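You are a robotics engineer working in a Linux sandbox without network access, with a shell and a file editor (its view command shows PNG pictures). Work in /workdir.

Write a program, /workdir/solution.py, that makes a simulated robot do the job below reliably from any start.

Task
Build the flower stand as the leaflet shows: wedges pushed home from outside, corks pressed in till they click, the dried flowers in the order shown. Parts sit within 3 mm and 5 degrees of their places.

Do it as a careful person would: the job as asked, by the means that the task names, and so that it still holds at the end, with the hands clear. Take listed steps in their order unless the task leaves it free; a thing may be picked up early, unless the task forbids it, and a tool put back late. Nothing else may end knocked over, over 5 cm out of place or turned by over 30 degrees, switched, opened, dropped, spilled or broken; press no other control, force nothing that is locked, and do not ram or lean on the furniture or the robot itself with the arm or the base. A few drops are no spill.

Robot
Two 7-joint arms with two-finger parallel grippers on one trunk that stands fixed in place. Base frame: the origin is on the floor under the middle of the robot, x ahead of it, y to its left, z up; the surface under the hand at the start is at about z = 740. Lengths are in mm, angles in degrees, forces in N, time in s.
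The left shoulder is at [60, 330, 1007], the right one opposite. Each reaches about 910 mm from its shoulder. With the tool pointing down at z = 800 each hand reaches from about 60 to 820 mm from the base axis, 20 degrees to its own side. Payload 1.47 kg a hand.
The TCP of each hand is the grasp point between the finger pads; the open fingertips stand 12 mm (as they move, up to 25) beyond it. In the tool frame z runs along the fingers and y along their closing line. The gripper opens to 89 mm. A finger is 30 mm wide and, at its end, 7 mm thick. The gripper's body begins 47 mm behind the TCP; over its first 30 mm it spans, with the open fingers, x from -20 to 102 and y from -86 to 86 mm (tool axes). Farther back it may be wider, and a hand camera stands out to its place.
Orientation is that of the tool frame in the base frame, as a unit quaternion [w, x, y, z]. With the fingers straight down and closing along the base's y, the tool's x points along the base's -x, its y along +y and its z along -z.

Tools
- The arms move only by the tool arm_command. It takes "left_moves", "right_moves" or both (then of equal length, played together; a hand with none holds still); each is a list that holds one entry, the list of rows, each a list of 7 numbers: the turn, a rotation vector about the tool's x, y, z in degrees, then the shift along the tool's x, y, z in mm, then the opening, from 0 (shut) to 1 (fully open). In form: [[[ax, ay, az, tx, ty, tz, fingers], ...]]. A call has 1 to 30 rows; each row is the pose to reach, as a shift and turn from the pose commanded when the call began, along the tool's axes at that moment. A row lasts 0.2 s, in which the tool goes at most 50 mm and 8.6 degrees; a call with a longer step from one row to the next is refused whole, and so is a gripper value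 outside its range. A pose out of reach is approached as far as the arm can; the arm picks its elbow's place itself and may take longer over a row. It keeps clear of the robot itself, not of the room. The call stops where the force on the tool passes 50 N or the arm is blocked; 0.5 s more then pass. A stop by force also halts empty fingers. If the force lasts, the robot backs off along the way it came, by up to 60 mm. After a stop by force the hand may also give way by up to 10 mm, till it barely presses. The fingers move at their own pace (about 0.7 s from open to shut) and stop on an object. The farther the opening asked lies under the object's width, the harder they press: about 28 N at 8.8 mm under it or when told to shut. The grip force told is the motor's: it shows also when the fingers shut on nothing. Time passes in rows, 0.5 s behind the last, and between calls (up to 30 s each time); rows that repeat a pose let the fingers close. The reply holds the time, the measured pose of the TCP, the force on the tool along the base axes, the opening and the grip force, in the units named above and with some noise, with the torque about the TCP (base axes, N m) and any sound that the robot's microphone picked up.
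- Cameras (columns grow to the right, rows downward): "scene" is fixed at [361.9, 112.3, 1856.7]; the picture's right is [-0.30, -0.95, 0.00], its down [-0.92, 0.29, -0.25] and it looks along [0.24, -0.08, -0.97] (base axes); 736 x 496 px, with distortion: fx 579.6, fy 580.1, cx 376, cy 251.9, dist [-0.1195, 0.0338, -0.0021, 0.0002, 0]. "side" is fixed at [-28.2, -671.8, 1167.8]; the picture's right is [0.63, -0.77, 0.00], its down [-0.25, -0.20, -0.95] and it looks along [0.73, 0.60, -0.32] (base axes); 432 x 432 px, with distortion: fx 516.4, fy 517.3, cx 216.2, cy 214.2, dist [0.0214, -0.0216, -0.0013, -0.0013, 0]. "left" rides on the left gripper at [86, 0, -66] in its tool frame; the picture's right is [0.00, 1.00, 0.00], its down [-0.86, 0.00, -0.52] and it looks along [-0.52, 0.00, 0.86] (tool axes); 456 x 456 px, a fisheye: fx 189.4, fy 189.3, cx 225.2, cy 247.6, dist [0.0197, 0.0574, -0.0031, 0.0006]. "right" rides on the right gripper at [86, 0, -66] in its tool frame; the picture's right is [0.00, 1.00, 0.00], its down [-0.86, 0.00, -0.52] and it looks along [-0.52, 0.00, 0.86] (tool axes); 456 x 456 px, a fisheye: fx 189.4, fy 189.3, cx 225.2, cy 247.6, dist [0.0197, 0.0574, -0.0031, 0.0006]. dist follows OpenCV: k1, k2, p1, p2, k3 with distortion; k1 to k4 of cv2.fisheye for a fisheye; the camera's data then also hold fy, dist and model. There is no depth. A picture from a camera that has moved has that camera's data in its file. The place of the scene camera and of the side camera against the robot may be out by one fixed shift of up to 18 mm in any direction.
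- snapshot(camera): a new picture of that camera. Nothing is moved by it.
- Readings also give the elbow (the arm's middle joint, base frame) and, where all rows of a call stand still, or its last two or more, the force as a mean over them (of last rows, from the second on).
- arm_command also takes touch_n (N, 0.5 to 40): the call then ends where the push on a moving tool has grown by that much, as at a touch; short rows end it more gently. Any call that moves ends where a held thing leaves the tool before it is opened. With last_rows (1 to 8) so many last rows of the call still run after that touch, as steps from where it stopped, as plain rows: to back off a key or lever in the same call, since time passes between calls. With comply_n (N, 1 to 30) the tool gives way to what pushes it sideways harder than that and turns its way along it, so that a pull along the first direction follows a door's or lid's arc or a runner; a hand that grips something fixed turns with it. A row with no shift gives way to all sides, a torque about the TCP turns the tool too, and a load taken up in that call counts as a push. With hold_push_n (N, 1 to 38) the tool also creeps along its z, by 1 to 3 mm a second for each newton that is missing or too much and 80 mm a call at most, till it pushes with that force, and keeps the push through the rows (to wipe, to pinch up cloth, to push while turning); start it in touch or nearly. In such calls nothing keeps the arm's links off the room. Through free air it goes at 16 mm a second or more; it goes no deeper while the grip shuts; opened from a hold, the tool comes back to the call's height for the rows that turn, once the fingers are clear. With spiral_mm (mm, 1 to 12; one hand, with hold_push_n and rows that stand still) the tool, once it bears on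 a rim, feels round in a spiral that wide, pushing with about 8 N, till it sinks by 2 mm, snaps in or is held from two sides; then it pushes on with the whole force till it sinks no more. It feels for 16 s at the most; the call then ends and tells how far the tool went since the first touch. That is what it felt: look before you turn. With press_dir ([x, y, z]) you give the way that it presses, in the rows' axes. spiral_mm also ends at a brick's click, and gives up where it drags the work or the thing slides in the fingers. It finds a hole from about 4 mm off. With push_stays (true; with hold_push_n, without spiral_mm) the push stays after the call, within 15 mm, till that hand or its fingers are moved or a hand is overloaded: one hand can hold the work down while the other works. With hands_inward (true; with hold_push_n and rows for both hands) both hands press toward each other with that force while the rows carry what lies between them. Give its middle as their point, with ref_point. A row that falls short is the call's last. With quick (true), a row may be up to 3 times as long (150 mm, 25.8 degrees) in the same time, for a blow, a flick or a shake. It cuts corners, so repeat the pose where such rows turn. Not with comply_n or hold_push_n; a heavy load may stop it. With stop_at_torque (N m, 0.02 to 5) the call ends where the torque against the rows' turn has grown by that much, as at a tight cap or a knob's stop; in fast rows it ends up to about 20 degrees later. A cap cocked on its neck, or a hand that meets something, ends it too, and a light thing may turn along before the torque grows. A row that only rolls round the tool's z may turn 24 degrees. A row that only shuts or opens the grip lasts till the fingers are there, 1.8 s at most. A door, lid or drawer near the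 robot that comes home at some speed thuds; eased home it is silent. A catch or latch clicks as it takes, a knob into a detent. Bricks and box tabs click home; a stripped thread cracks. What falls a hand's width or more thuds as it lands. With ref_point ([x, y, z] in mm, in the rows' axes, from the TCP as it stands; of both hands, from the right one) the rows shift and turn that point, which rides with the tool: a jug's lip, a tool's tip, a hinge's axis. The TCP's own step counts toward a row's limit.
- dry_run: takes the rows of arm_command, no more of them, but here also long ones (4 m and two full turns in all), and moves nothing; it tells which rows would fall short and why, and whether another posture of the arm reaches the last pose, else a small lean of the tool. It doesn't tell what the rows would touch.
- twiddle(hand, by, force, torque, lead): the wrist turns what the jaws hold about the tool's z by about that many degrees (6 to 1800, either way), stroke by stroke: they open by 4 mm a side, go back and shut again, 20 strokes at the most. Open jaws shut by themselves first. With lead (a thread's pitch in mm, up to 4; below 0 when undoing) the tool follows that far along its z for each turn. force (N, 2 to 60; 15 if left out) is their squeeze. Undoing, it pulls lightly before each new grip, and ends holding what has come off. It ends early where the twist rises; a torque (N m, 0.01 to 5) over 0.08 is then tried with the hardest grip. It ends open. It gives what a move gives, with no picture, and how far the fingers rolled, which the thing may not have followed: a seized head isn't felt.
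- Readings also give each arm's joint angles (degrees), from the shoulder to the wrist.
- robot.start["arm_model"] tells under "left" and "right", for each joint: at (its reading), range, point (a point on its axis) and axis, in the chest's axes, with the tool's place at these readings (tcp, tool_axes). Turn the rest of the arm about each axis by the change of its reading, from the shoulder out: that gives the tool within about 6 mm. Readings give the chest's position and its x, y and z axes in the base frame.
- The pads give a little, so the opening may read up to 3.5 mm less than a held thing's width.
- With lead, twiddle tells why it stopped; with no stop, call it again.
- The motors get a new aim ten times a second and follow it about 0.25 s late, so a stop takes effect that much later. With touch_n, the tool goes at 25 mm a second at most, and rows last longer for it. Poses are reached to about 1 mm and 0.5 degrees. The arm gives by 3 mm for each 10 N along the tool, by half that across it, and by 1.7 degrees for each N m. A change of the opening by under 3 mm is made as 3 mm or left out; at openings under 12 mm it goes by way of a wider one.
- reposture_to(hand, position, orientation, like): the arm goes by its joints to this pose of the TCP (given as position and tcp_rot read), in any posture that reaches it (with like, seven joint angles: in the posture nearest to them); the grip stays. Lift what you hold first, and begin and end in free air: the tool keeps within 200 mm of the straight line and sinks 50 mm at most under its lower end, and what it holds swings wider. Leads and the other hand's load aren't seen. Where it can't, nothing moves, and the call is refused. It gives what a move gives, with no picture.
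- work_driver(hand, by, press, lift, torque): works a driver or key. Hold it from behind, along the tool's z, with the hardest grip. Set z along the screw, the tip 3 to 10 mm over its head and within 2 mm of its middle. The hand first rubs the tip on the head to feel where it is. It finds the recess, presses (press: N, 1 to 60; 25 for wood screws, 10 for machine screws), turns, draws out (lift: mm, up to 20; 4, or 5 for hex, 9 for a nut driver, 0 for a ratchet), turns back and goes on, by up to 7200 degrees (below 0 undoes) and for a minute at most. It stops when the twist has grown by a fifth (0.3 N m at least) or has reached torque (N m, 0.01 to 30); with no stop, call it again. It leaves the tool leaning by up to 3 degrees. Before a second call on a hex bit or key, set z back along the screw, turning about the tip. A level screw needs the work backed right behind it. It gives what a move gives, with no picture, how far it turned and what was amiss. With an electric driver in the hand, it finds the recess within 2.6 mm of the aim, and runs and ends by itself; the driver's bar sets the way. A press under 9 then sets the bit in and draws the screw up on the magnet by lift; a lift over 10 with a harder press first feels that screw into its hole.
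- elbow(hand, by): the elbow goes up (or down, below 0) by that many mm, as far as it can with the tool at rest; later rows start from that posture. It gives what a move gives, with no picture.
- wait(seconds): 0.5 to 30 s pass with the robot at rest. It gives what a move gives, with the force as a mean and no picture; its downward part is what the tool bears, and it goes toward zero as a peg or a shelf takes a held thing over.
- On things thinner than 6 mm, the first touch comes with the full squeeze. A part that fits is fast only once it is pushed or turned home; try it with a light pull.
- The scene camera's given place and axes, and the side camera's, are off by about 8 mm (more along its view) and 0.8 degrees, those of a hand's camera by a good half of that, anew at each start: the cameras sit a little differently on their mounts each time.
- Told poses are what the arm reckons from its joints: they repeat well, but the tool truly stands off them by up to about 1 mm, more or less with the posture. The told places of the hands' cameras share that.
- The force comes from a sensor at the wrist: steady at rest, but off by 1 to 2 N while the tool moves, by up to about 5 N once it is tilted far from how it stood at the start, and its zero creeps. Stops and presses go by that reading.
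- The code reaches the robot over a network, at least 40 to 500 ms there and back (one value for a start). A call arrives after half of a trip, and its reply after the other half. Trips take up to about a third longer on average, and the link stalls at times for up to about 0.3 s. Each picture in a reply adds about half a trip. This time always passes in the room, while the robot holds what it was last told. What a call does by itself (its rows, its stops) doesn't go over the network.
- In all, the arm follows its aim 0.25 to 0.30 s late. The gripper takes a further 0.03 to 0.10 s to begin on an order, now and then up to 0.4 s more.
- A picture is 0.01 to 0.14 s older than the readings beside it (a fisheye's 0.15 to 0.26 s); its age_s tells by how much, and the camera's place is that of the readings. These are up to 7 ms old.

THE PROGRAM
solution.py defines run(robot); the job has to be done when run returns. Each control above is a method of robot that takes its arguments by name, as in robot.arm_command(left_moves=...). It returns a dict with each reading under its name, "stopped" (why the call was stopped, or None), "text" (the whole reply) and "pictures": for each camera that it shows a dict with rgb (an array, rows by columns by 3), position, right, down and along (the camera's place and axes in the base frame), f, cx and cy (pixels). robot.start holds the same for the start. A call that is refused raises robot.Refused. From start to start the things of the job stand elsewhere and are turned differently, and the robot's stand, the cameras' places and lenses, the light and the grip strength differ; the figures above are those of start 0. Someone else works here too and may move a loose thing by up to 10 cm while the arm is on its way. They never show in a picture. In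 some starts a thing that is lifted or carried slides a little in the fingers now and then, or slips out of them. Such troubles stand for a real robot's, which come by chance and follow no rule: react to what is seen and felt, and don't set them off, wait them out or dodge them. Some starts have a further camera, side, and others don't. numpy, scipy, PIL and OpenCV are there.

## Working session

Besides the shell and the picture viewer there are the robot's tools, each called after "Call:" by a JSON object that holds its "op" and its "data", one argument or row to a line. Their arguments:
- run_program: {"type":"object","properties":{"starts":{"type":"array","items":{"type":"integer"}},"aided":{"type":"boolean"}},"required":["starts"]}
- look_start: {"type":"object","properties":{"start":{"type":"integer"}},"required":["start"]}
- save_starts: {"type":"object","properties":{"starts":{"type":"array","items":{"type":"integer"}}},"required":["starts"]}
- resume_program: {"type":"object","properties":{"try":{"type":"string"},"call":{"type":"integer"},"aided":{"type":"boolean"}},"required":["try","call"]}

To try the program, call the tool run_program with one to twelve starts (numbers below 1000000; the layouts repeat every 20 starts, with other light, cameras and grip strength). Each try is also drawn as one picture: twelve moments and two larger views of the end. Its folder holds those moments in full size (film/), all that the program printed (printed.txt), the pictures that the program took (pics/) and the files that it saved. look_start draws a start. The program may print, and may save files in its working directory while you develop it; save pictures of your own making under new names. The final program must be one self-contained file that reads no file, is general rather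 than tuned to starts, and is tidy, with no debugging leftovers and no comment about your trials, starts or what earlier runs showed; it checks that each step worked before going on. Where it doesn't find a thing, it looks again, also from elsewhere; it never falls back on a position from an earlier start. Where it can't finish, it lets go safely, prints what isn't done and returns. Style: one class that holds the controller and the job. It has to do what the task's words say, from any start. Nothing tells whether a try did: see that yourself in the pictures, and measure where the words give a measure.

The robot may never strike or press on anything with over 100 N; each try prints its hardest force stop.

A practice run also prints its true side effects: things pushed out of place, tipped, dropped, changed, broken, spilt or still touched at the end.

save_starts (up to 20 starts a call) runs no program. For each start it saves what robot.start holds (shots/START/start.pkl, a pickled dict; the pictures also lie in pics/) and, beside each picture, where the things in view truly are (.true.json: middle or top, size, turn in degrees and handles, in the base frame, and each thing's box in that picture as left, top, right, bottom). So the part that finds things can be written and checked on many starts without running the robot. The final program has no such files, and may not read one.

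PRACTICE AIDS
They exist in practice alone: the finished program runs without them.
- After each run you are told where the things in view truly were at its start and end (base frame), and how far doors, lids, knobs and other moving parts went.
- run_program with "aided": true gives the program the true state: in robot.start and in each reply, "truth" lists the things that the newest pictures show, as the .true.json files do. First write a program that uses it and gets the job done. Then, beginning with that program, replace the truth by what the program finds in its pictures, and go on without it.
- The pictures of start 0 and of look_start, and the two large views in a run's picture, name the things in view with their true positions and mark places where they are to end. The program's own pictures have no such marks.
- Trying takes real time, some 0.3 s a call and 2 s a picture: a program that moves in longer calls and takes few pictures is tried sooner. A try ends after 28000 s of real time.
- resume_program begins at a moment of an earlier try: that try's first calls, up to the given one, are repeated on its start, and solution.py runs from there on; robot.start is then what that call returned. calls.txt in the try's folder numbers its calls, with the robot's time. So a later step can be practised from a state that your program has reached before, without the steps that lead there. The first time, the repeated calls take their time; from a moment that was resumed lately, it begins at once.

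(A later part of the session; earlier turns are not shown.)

```bash
cd /workdir; ps aux | grep mock | head; cat tmp/o1.txt tmp/o2.txt | tail -40; cat src/00_head.py src/10_build.py src/12_kit.py src/14_tint.py src/15_free.py src/17_grasp.py src/25_init.py
```

```text
agent     2654  0.0  0.0   4320  2592 ?        S    05:03   0:00 grep mock
The flower stand is built.
== 0: sim 923s cpu 67 real 86 calls 396 missing [] parks 1
    
    
The flower stand is built.
== 1: sim 981s cpu 55 real 75 calls 432 missing [] parks 2
    
    
"""Builds the flower stand of the leaflet with a two-armed robot.

Lengths are in mm, angles in degrees and forces in N. A pose is a 4x4 matrix in the base frame.
"""
from functools import lru_cache
from types import SimpleNamespace as Record

import cv2
import numpy as np
from numpy.linalg import inv as inverse
from scipy.spatial import cKDTree
from scipy.spatial.transform import Rotation

HANDS = ('left', 'right')
X, Y, Z = np.eye(3)


# ---------------------------------------------------------------- geometry

def pose(position=(0, 0, 0), axes=np.eye(3)):
    result = np.eye(4)
    result[:3, :3], result[:3, 3] = axes, position
    return result


def shift(x=0.0, y=0.0, z=0.0):
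    return pose((x, y, z))


def turn(axis, degrees):
    return pose(axes=cv2.Rodrigues(np.radians(degrees) * np.asarray(axis, float))[0])


def carry(a, points):
    return np.asarray(points) @ a[:3, :3].T + a[:3, 3]


def carry_all(poses, points):
    return points @ poses[:, :3, :3].transpose(0, 2, 1) + poses[:, None, :3, 3]


def motions(shifts, turns):
    """A stack of poses from rows of shifts and of rotation vectors."""
    result = np.tile(np.eye(4), (len(shifts), 1, 1))
    result[:, :3, :3], result[:, :3, 3] = Rotation.from_rotvec(turns, degrees=True).as_matrix(), shifts
    return result


def about(point, motion):
    return pose(point) @ motion @ pose(-np.asarray(point))


def moved(a, by):
    return pose(a[:3, 3] + by, a[:3, :3])


def dot(a, b):
    return np.einsum('...i,...i->...', a, b)


def norm(v):
    return np.sqrt(dot(v, v))


def unit(v):
    return v / (norm(v)[..., None] + 1e-12)


def apart(a, b):
    return norm(a[:3, 3] - b[:3, 3])


def turn_between(a, b):
    """The rotation vector, in a's axes, that turns pose a into pose b."""
    return Rotation.from_matrix(a[:3, :3].T @ b[:3, :3]).as_rotvec(degrees=True)


def blend(a, b, share):
    return moved(a @ turn(turn_between(a, b), share), share * (b - a)[:3, 3])


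def tip_onto(a, b):
    """The shortest turn that takes direction a to direction b."""
    axis = np.cross(a, b)
    return turn(unit(axis), np.degrees(np.arctan2(norm(axis), a @ b)))


def heading(v):
    return np.degrees(np.arctan2(v[1], v[0]))


def tool_pose(position, yaw, lean=0.0):
    """Fingers down, the camera looking toward yaw; a lean swings the fingers that way."""
    return moved(turn(Z, yaw) @ turn(Y, 180 - lean), position)


def thin_out(poses):
    """As few of the poses after the first as leave each within one row's step of the one before."""
    kept = [poses[0]]
    for place, after in zip(poses[1:], poses[2:]):
        if apart(kept[-1], after) > 43 or norm(turn_between(kept[-1], after)) > 7.7:
            kept.append(place)
    return [*kept[1:], *poses[1:][-1:]]


def other_hand(hand):
    return HANDS[hand == 'left']


# ---------------------------------------------------------------- shapes

def oblong(size_x, size_y, z, x=0.0, y=0.0):
    return np.array([[x + i * size_x / 2, y + j * size_y / 2, z]
                     for i, j in ((-1, -1), (1, -1), (1, 1), (-1, 1))])


def circle(width, z, x=0.0, y=0.0):
    angles = np.linspace(0, 2 * np.pi, 24, endpoint=False)
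    return np.c_[x + width / 2 * np.cos(angles), y + width / 2 * np.sin(angles), np.full(24, z)]


def scaled(ring, factor):
    return ring.mean(0) + factor * (ring - ring.mean(0))


def skin(rings):
    """The surface through the rings: its facets, and its outer edges.

    An edge holds its start, its end, and the normals and middles of the two facets that meet there.
    """
    a = np.array(rings, float)
    b = np.roll(a, -1, 1)
    normals = unit(np.cross(b[1:] - a[:-1], a[1:] - b[:-1]))
    facets = np.stack([a[:-1], b[:-1], b[1:], a[1:]], 2)
    middles = facets.mean(2)
    around = np.stack([a[1:-1], b[1:-1], normals[:-1], normals[1:], middles[:-1], middles[1:]], 2)
    along = np.stack([a[:-1], a[1:], np.roll(normals, 1, 1), normals, np.roll(middles, 1, 1), middles], 2)
    edges = np.concatenate([around.reshape(-1, 6, 3), along.reshape(-1, 6, 3)])
    return Record(facets=facets.reshape(-1, 4, 3), edges=edges[dot(edges[:, 5] - edges[:, 4], edges[:, 2]) < -1e-3])


def body(*rings):
    return skin([scaled(rings[0], 0.01), *rings, scaled(rings[-1], 0.01)])


def turned(*profile):
    """A round body from pairs of width and height."""
    return body(*[circle(width, z) for width, z in profile])


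def hole(ring, inward=-Z):
    rim = skin([scaled(ring, 1.8), ring, ring + 10 * inward]).edges
    return Record(facets=np.zeros((0, 4, 3)), edges=rim[np.abs(rim[:, 2] @ inward) > 0.9])


def block(size_x, size_y, bottom, top, x=0.0, y=0.0, round_off=False):
    """A box or an upright cylinder: its middle, its half sizes, and whether it is round."""
    return [x, y, (bottom + top) / 2, size_x / 2, size_y / 2, (top - bottom) / 2, round_off]


def rod(width, bottom, top):
    return block(width, width, bottom, top, round_off=True)


def block_body(solid):
    x, y, z, half_x, half_y, half_z, _ = solid
    return body(*[oblong(2 * half_x, 2 * half_y, z + side * half_z, x, y) for side in (-1, 1)])


def surface(solids, spacing):
    """Points all over the faces of the blocks."""
    clouds = []
    for solid in np.array(solids, float):
        half = solid[3:6]
        ticks = [np.linspace(-1, 1, int(np.ceil(2 * size / spacing)) + 1) for size in half]
        for k in range(3):
            face = np.stack(np.meshgrid(*ticks[:k], [-1, 1], *ticks[k + 1:]), -1).reshape(-1, 3)
            if solid[6]:
                face[:, :2] /= np.maximum(1, norm(face[:, :2]))[:, None]
            clouds.append(solid[:3] + face * half)
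    return np.unique(np.concatenate(clouds), axis=0)


def edge_samples(edges, spacing):
    counts = np.maximum(1, np.round(norm(edges[:, 1] - edges[:, 0]) / spacing)).astype(int)
    shares = np.concatenate([(np.arange(count) + 0.5) / count for count in counts])[:, None]
    edges = np.repeat(edges, counts, 0)
    tangents = unit(edges[:, 1] - edges[:, 0])
    return Record(points=edges[:, 0] + shares * (edges[:, 1] - edges[:, 0]), tangents=tangents, normals=edges[:, 2:4],
                  widths=2 * norm(np.cross(edges[:, 4:] - edges[:, :1], tangents[:, None])),
                  smooth=dot(edges[:, 2], edges[:, 3]) > 0.85)


def face_samples(facets, count=240):
    """Points spread evenly over the facets, with normals as long as the area that each stands for."""
    normals = np.cross(facets[:, 2] - facets[:, 0], facets[:, 3] - facets[:, 1]) / 2
    areas, steps = np.cumsum(norm(normals)), np.arange(count) + 0.5
    chosen = np.searchsorted(areas, steps / count * areas[-1])
    u, v = (steps * 0.7549 % 1)[:, None], (steps * 0.5698 % 1)[:, None]
    a, b, c, d = facets[chosen].transpose(1, 0, 2)
    return Record(points=(a + u * (b - a)) * (1 - v) + (d + u * (c - d)) * v,
                  normals=unit(normals[chosen]) * areas[-1] / count)


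def shape(colour, solids, bodies=None, holes=(), spacing=2.0, rests=(), order=1, levels=(0, 8)):
    """A thing's model: its edges and faces to see it by, and blocks for what it hides and touches.

    The rests are the ways in which it can lie other than upright, the levels the heights over the table at which it
    may do so; order counts the turns about z after which it looks the same.
    """
    skins = [*(bodies or map(block_body, solids)), *holes]
    facets = np.concatenate([each.facets for each in skins])
    corners = np.unique(facets.reshape(-1, 3).round(2), axis=0)
    middle = (corners.min(0) + corners.max(0)) / 2
    span = norm(corners - middle).max()
    return Record(colour=colour, solids=np.array(solids, float), cloud=surface(solids, 2.0), corners=corners,
                  edges=edge_samples(np.concatenate([each.edges for each in skins]), spacing),
                  faces=face_samples(facets), middle=middle, span=span, radius=span,
                  rests=np.array([pose(), *rests]), levels=np.array(levels),
                  symmetries=np.array([turn(Z, 360 * k / order) for k in range(order)]))


def first_hit(solids, origin, rays, margin):
    """How far each ray goes before it meets one of the blocks, grown by margin."""
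    result = np.full(len(rays), np.inf)
    steps = 1 / np.where(np.abs(rays.T) < 1e-6, 1e-6, rays.T)
    for solid in solids:
        start, half = origin - solid[:3], np.maximum(solid[3:6] + margin, 0.1)
        middle, span = -start[:, None] * steps, half[:, None] * np.abs(steps)
        enter, leave = (middle - span).max(0), (middle + span).min(0)
        if solid[6]:
            flat = rays[:, 0] ** 2 + rays[:, 1] ** 2 + 1e-12
            nearest = -rays[:, :2] @ start[:2] / flat
            chord = np.sqrt(np.maximum(nearest ** 2 + (half[0] ** 2 - start[:2] @ start[:2]) / flat, 0))
            enter, leave = np.maximum(enter, nearest - chord), np.minimum(leave, nearest + chord)
        result = np.where((0 < enter) & (enter < leave) & (enter < result), enter, result)
    return result


# ---------------------------------------------------------------- the kit

TABLE, EDGE_TO_LEAFLET = 740.0, 450.0
POST_X, ROW_Y, TUBE_X = 104.0, 18.0, (-66.0, -22.0, 22.0, 66.0)
TRAY_Y = (-84.0, -28.0, 28.0, 84.0)
ON_FACE = [turn(X, 90), turn(X, -90)]


def rail_shape(colour, slot_width):
    holes = [hole(oblong(16.8, slot_width, 10, x)) for x in (-POST_X, POST_X)]
    holes += [hole(circle(25.4, 10, x)) for x in TUBE_X]
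    return shape(colour, [block(244, 48, 0, 10)], holes=holes, spacing=4, order=2, levels=(0, 16))


def post_shape():
    profile = [(27, 0), (30, 1.5), (30, 16), (42, 16), (42, 36), (30, 36), (30, 71.5), (25, 74), (20, 74),
               (20, 105), (14, 108)]
    slot = np.array([[8, -3.4, 84], [8, 3.4, 84], [8, 3.4, 94.7], [8, -3.4, 94.7]])
    solids = [block(16, 30, 0, 72), block(16, 42, 16, 36), block(16, 20, 72, 106), block(16, 14, 106, 108)]
    return shape('oak', solids, [body(*[oblong(16, *ring) for ring in profile])],
                 [hole(slot, -X), hole(carry(turn(Z, 180), slot), X)], 2.5, [turn(Y, 90), turn(X, 90)], 2)


def wedge_shape():
    rings = [oblong(top, 6, x, -top / 2) for top, x in ((7, -24), (10, 0), (20, 0), (20, 14))]
    solids = [block(14, 6, 0, 20, x=7), block(24, 6, 0, 7, x=-12), block(12, 6, 7, 8.5, x=-6)]
    return shape('walnut', solids, [body(*[carry(turn(Y, 90), ring) for ring in rings])], spacing=1.5,
                 rests=[*ON_FACE, turn(Y, 18), turn(Y, -18), turn(X, 180) @ turn(Y, -28)],
                 levels=(0, 8, 90))


def stem_shape(colour, length, width, head):
    """A dried flower of that length, with a head of that width and height."""
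    angles = np.radians(np.linspace(-80, 80, 9))
    bloom = turned(*zip(width * np.cos(angles), length - head / 2 + head / 2 * np.sin(angles)))
    stalk = turned((3, 0), (3, length - head))
    stalk.facets = stalk.facets[:0]
    solids = [rod(3, 0, length - head), rod(0.55 * width, length - head + 1, length - 1),
              rod(0.9 * width, length - 0.7 * head, length - 0.3 * head)]
    lying = turn(Y, np.degrees(np.arccos((width - 3) / (2 * length - head))))
    model = shape(colour, solids, [bloom, stalk], spacing=4, rests=[lying], order=24)
    model.corners = np.r_[model.corners, circle(3, 0)]
    model.neck, model.radius = length - head, length
    return model


SHAPES = {
    'rail tray': shape('slate', [block(260, 240, 0, 8), *[block(45, 31.5, 8, 24.8, x, -80) for x in (-65, 65)],
                                 *[block(8, 140, 8, 16, x, 42.5) for x in (-44, 44)]], spacing=6, levels=[0]),
    'parts tray': shape('slate', [block(260, 240, 0, 8), block(35, 202, 8, 20, -35), block(41, 208, 8, 39, 35),
                                  block(19, 188, 8, 47, 100), block(20, 71, 8, 13.5, -100),
                                  *[block(20, 52, 8, 13.5, -100, y) for y in (-82, 82)]], spacing=6, levels=[0],
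                        holes=[hole(circle(width, z, x, y))
                               for width, z, x in ((19.5, 20, -35), (25.8, 39, 35)) for y in TRAY_Y]),
    'plinth': shape('oak', [block(244, 100, 0, 22)], spacing=4, levels=[0],
                    holes=[*[hole(oblong(16.3, 30.3, 22, x, ROW_Y)) for x in (-POST_X, POST_X)],
                           hole(oblong(57.6, 5, 22, 0, -38))]),
    'dark rail': rail_shape('walnut', 30.6),
    'pale rail': rail_shape('oak', 20.4),
    'post': post_shape(),
    'wedge': wedge_shape(),
    'tube': shape('glass', [rod(25, 7, 92), rod(18, 1, 7)], spacing=3, rests=[turn(Y, 90), turn(Y, 72)], order=24,
                  bodies=[turned((9, 0), (15.5, 1.2), (20.5, 3.8), (23.8, 7.3), (25, 11.5), (25, 92))]),
    'cork': shape('oak', [rod(28, 0, 11), rod(19, -10, 0)], [turned((17, -10), (21, -6), (21, 0), (28, 0), (28, 11))],
                  [hole(circle(12.3, 11))], 3, [turn(Y, 62), turn(Y, 180)], 24, (0, 8, 10)),
    'lavender': stem_shape('purple', 164, 14.5, 44),
    'billy button': stem_shape('yellow', 143, 23.5, 24),
    'globe amaranth': stem_shape('crimson', 144, 20.5, 25),
    'bunny tail': stem_shape('cream', 156, 19.5, 36),
    'sign': shape('slate', [block(56, 4, 0, 30)], rests=ON_FACE[:1], order=2),
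}
FLAT_THINGS = ('rail tray', 'parts tray', 'plinth')
LARGE_THINGS = ('plinth', 'pale rail', 'dark rail', 'rail tray', 'parts tray')
FLOWERS = ('lavender', 'billy button', 'globe amaranth', 'bunny tail')
KIT = (*LARGE_THINGS, 'post', 'post', *FLOWERS, *['tube'] * 4, *['cork'] * 4, 'wedge', 'wedge', 'sign')

# Poses that are easily taken for each other, and where things lie against others in the kit as it is laid out.
LOOK_ALIKES = {'plinth': [turn(Z, 180)], 'rail': [shift(-44), shift(44)], 'tray': [turn(Z, 90 * k) for k in (1, 2, 3)]}
LAID_OUT = {'dark rail': ('pale rail', [turn(Z, angle) @ shift(0, 85) for angle in (0, 180)]),
            'rail tray': ('dark rail', [turn(Z, angle) @ shift(0, -85, -16) for angle in (0, 180)]),
            'sign': ('parts tray', [shift(-100, 0, 8) @ turn(Z, -90)]),
            **{flower: ('parts tray', [shift(100, y, 8) for y in TRAY_Y]) for flower in FLOWERS}}


# ---------------------------------------------------------------- colours

SHADES = np.array([[0.33, 0.34, 0.33], [1, -1, 0], [-0.5, -0.5, 1]], np.float32)
TINTS = np.array([[1, 0, -1], [-0.5, 1, -0.5], [0, 1, 0]], np.float32)


def above(limit, softness, warm=0.0, green=0.0, light=0.0):
    """A soft bound on a pixel's tints, which are logarithms measured against the table's colour."""
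    return np.array([warm, green, light, -limit], np.float32) / softness


def below(limit, softness, **tints):
    return -above(limit, softness, **tints)


COLOURS = {
    'oak': [above(0.17, 0.07, warm=1), above(-0.025, 0.015, green=1, warm=-0.06), below(0.2, 0.04, green=1)],
    'walnut': [above(0.09, 0.05, warm=1), below(-0.017, 0.012, green=1, warm=-0.04), above(-0.18, 0.04, green=1),
               below(-0.1, 0.2, light=1)],
    'glass': [above(0.028, 0.015, green=1), above(0.035, 0.015, green=1, warm=-0.2), below(0.2, 0.04, green=1),
              above(-0.34, 0.05, warm=1)],
    'slate': [below(-0.075, 0.04, warm=1, light=0.03), below(0.035, 0.015, green=1), above(-0.06, 0.02, green=1)],
    'purple': [below(-0.13, 0.05, green=1), below(0.1, 0.1, warm=1)],
    'yellow': [above(0.22, 0.06, green=1), above(0.5, 0.1, warm=1)],
    'crimson': [below(-0.2, 0.06, green=1), above(0.25, 0.1, warm=1)],
    'cream': [above(0.018, 0.01, green=1), above(0.01, 0.04, warm=1), below(0.3, 0.05, warm=1)],
}

# The stages of a fit: how many pixels far it looks for an edge, and whether by colour or else by shade.
FINE_STAGES = [(4, False), (3, False), (2, False), (1.5, False)]
STAGES = [(5, True), (3, True), (3, False), (2, False), (1.5, False)]
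COLOUR_STAGES = [(reach, True) for reach, _ in STAGES]
SHADE_STAGES = [(8, False), (6, False), *FINE_STAGES]
OUTLINE_STAGES = [(reach, True) for reach in (20, 16, 12, 8, 5, 3, 2, 1.5)]
WIDE_STAGES = [(14, True), (12, True), (10, True), (7, True), *STAGES]


def freedom(members, frame, shifts, turns):
    """A way for things or views to move together in a fit, with the spread to expect along the frame's axes."""
    return Record(members=members, frame=frame, motion=pose(), spread=np.r_[shifts * np.ones(3), turns * np.ones(3)])


def among(thing, things):
    return any(thing is other for other in things)


# ---------------------------------------------------------------- the arms

JOINT_LIMITS = np.array([[-170, -110, -170, 24, -170, -85, -169], [170, 110, 170, 168, 170, 170, 169]])
EASY_JOINTS = np.array([[-120, -60, -70, 42, -95, 10, -150], [120, 75, 70, 150, 95, 130, 150]])
JOINT_WEIGHTS = np.array([0, 0, 1.2, 0, 0.5, 0, 0.02]) * 1e-4
WIDEST, STAND_OFF, ARMS_APART = 89.0, 60.0, 190.0
AT_EASE = {'left': tool_pose((260, 460, 1080), 215), 'right': tool_pose((260, -460, 1080), 145)}
SURVEYED = {'left': np.array([600.0, 280, 1030]), 'right': np.array([600.0, -280, 1030])}
SURVEY_ROUND = np.array([(-130, -220, 0), (80, -190, 0), (120, 0, 0), (70, 200, 0), (-130, 220, 0)])
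CAMERA_AND_WRIST = [block(34, 34, -80, -44, x=94), block(40, 30, -80, -60, x=58), block(30, 44, -128, -82, x=-47),
                    rod(100, -270, -150)]
ARM_GIRTH = np.array([(0, 0, -55), (45, 0, -35), (-45, 0, -35), (0, 45, -35), (0, -45, -35)])
OPEN_FINGERS = shape('black', [block(30, 8, -25, 9.7, y=y + 0.5) for y in (-48.6, 48.6)], spacing=1.5)
MAP_CORNER, MAP_SIZE = np.array([0, -800]), np.array([1000, 1600])


def fingertip(opening):
    """How far the fingertips stand beyond the TCP at this opening."""
    return np.sqrt(55 ** 2 - (opening / 2 - 9) ** 2) - 30


@lru_cache(maxsize=None)
def gripper_shape(opening):
    """Blocks for the finger plates and their ribs, then for the links and the body."""
    tip, half = fingertip(opening), opening / 2
    fingers = [(31, 7, tip - 42, tip, 3.5), (16, 7, tip - 42, tip - 6, 10.5), (32, 22, tip - 54, tip - 36, 12),
               (32, 38, -50, tip - 52, 19)]
    solids = [block(*sizes, y=side * (half + out)) for *sizes, out in fingers for side in (-1, 1)]
    return Record(solids=np.array([*solids, block(64, 106, -150, -47, x=7)]), middle=-50 * Z, radius=125.0)


@lru_cache(maxsize=None)
def gripper_cloud(opening, shut_to, coming=0.0):
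    """Points on all that the gripper sweeps as it comes so far along its axis and shuts to that width."""
    solids = np.r_[gripper_shape(opening).solids, CAMERA_AND_WRIST] + [0, 0, -coming / 2, 0, 0, coming / 2, 0]
    fingers = np.r_[solids[:4], gripper_shape(shut_to).solids[:2]]
    return np.r_[surface(fingers, 5.5), surface(solids[4:] + np.array([0, 0, 0, 3, 3, 3, 0]), 13)].astype(np.float32)


def cells(points):
    """Where the points fall in a flattened height map of square millimetres."""
    row, column = (np.clip(points[..., k] - MAP_CORNER[k], 0, MAP_SIZE[k] - 1).astype(np.int32) for k in (0, 1))
    return row * MAP_SIZE[1] + column


# ---------------------------------------------------------------- grasps and seats

def grasps(width, rows, frame=pose(), cost=0.0, plays=(10, 6)):
    """Ways to hold a thing, with the fingers closing along the frame's y and the camera on either side.

    A row holds the tool's tilt toward the frame's x, the x and z of a point on the fingertips' edge, how far the
    edge's middle lies from that point, and how far short of its seat the thing is let go; None where it can't be
    seated in this grasp. A play is how much wider than the thing the fingers open.
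    """
    return [Record(pose=frame @ shift(x, 0, z) @ turn(Y, 180 + tilt) @ shift(aside) @ turn(Z, side)
                   @ shift(z=-fingertip(width)), width=width, least=max(width - 2.5, width / 2),
                   opening=width + play, short=short, cost=cost + 1.5 * (play < plays[0]))
            for tilt, x, z, aside, short in rows for side in (0, 180) for play in plays]


def stem_grasps(neck):
    """By the stalk, just under the head; the fingers stop above the cork, and the flower slides the rest."""
    rows = [(90, -10, neck - 2.5, -16, 136.5 - neck), (75, -9, neck - 5, -16, 138 - neck)]
    lying = [(90, -3.5, neck - 3, -16, 137 - neck), (90, -2, 85, 0, None), (90, -2, 50, 0, None)]
    return grasps(3, rows, plays=[13]) + grasps(3, lying, cost=3, plays=[13])


ACROSS, BACK_ACROSS = turn(Z, -90), turn(Z, 90)
WEDGE_ENDS = [(90, -1.8, 1.5, 16, None), (90, -1.8, 0, 4, None), (90, -1.8, 12, -16, None)]
RAIL_GRASPS = (grasps(48, [(0, 0, -2, 0, 0), (15, 0, 0, 0, 0), (30, 0, 2, 0, 0)], plays=(12, 6))
               + grasps(48, [(0, 0, 1.5, 0, 0), (15, 0, 5.5, 0, 0)], cost=1, plays=(12, 6))
               + grasps(48, [(0, 26, -2, 0, 0), (0, 26, 1.5, 0, 0)], cost=1, plays=(12, 6)))
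GRASPS = {
    'post': (grasps(16, [(0, 0, 80, 0, 0), (15, 0, 82, 0, 0), (30, 0, 84, 0, 0)], ACROSS, plays=(14, 6))
             + grasps(20, [(0, 0, 80, 0, 0), (15, 0, 82, 0, 0), (30, 0, 86, 0, 0)], cost=0.5, plays=(14, 6))
             + grasps(20, [(30, -6.5, 88, -16, 0), (45, -6.5, 91, -16, 0), (60, -6.5, 100, -16, 0),
                           (90, -6.5, 108, -16, 0)], cost=1)
             + grasps(30, [(90, -6.5, 54, 0, None), (120, -6.5, 46, 16, None), (135, -6.5, 53, 16, None)], cost=1)
             + grasps(16, [(45, -8, 85, -16, 0), (90, -8, 55, 0, None)], ACROSS, cost=2, plays=[10])),
    'dark rail': RAIL_GRASPS,
    'pale rail': RAIL_GRASPS,
    'wedge': (grasps(6, [(0, -3, 7.5, -16, 7), (-15, 1.5, 4, -16, 7), (15, -3, 11, -16, 7)])
              + grasps(6, [(0, -3, 11, -16, 7), (-15, 1.5, 7, -16, 7), (-30, 6.5, 4, -16, 7), (-30, 6.5, 7, -16, 7),
                           (30, -3, 17.5, -16, 7)], cost=1.5, plays=[10])
              + grasps(6, [(0, 13, 7.5, 16, None), (-18, 0, 8, 0, None), (18, 0, 10, 0, None), (90, -4, 10, 0, None),
                           (150, 7, 13, 0, None)], cost=1, plays=[10])
              + [grasp for frame in (ACROSS, BACK_ACROSS) for grasp in
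                 grasps(38, WEDGE_ENDS, shift(-5) @ frame, plays=(8, 5))
                 + grasps(20, [(90, -1.8, z, 0, None) for z in (0, -10, 10)], shift(7, 0, 10) @ frame @ turn(X, 90),
                          cost=1, plays=[8])]),
    'tube': (grasps(25, [(0, 0, 72, 0, 0), (15, 0, 75, 0, 0), (30, 0, 76, 6, 0)])
             + grasps(25, [(30, -10.5, 81, -16, 5), (45, -10.5, 87, -16, 6), (60, -10.5, 92, -16, 6),
                           (90, -10.5, 99, -16, 3)], cost=1, plays=[7])
             + grasps(25, [(90, -8, 50, 0, None), (120, -10.5, 40, 16, None), (135, -10.5, 46, 16, None)], plays=[8])),
    'cork': (grasps(28, [(0, 0, 1.5, 0, 0), (15, 8, 1.5, 16, 0)])
             + grasps(28, [(0, 0, 4.5, 0, 0), (30, 4.5, 1.5, 16, 0), (30, 8.7, -2, 16, 0), (45, 5, -1.5, 16, 0), (60, -2, 0.5, 16, 0),
                           (180, 0, 9.5, 0, None), (135, 6, 9.5, -16, None), (90, -6, 5, 0, None)], cost=1, plays=[8])),
    **{flower: stem_grasps(SHAPES[flower].neck) for flower in FLOWERS},
    'sign': (grasps(56, [(20, 10, 12.5, 16, 0), (30, 4, 12.5, 16, 0), (45, 2, 12.5, 16, 0), (60, -3, 12.5, 16, 0)], ACROSS)
             + grasps(56, [(55, -0.9, 28, -16, 4), (90, -1, 12.5, 16, 0)], ACROSS, cost=5, plays=[8])
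             + grasps(56, [(0, 0, 12.5, 0, None), (90, -1, 1.5, 16, None)], ACROSS, plays=[8])),
}
PINCHES = grasps(30, [(tilt, 0, 14, 0, 0) for tilt in (0, -15, 15, -30, 30)], shift(-1) @ ACROSS, plays=[28])
PRESSES = grasps(0, [(0, 0, 11, 0, 0), (12, 8, 11, 16, 0), (25, 8, 11, 16, 0)], plays=[0])
DRAGS = [grasp for frame, width in ((pose(), 20), (turn(Z, 180), 20), (ACROSS, 16), (BACK_ACROSS, 16))
         for grasp in grasps(width, [(0, 0, 80, 0, 0), (15, 0, 82, 0, 0)], frame, plays=[12])]


def fitting(seats, into, entry, slack, parked, tries):
    """How a kind of part goes on the stand, and on the table.

    That is: its seats in the plinth's frame, the kind of part that takes it, from where it comes to its seat, the
    shifts and turns that it can make there, the ways in which it may be put down for a new grasp, and by what steps
    it is tried farther aside when it doesn't go in.
    """
    return Record(seats=seats, into=into, entry=np.array(entry, float), slack=slack, parked=parked,
                  asides=tries * np.array([(0, 0), (0, 0), (1, 0), (-1, 0), (0, 1), (0, -1), (2, 0), (-2, 0)]))


STEPS = {
    'post': fitting([shift(x, ROW_Y, 6) for x in (-POST_X, POST_X)], 'plinth', 26 * Z, (0.2, (0.5, 0.5, 0.7)),
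                    [pose(), turn(Y, 90)], 0.7),
    'dark rail': fitting([shift(0, ROW_Y, 42)], 'plinth', 82 * Z, (0.4, 0.15), [pose()], 0.65),
    'pale rail': fitting([shift(0, ROW_Y, 80)], 'plinth', 44 * Z, (0.5, 0.15), [pose()], 0.65),
    'wedge': fitting([shift(0, ROW_Y, 90.3) @ turn(Z, angle) @ shift(POST_X + 8) for angle in (0, 180)], 'post',
                     (34, 0, 2.1), ((3, 0.3, 0.5), 1.5), [turn(X, 8), turn(X, -8), pose(), *ON_FACE], 0.7),
    'tube': fitting([shift(x, ROW_Y, 22) for x in TUBE_X], 'pale rail', 78 * Z, (0.3, 0.3), [turn(Y, 90), pose()], 3),
    'cork': fitting([shift(x, ROW_Y, 114) for x in TUBE_X], 'tube', 19 * Z, (0.6, 1.0), [pose(), turn(Y, 90)], 1.5),
    **{flower: fitting([shift(x, ROW_Y, 25)], 'cork', 112 * Z, ((1.5, 1.5, 1), (2.5, 2.5, 0.1)),
                       SHAPES[flower].rests[1:], 5)
       for flower, x in zip(FLOWERS, TUBE_X)},
    'sign': fitting([shift(0, -38, 12)], 'plinth', 19 * Z, (0.5, (2, 0.2, 0.5)), [pose(), ON_FACE[0]], 0.8),
}
DETOUR = 14.0


class StandBuilder:
    """The controller of both arms, and the job. A RuntimeError stands for a setback from which it goes on."""

    def __init__(self, robot):
        self.robot, self.state, self.random = robot, robot.start, np.random.default_rng(0)
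        self.arms = {hand: self.read_arm(hand) for hand in HANDS}
        self.openings = dict.fromkeys(HANDS, WIDEST)
        self.mounts, self.rays, self.whites, self.edge, self.breadth = {}, {}, {}, 0.0, []
        self.things = [Record(kind=kind, shape=SHAPES[kind], pose=None, level=True, clear=False, last=None, was=None,
                              seat=None, short=0, home=False, misses=0) for kind in KIT]
        self.plinth, self.load, self.clicked = self.things[0], None, False
        self.sure, self.surveys, self.setbacks, self.giving_up = 0.4, 0, 0, False
```

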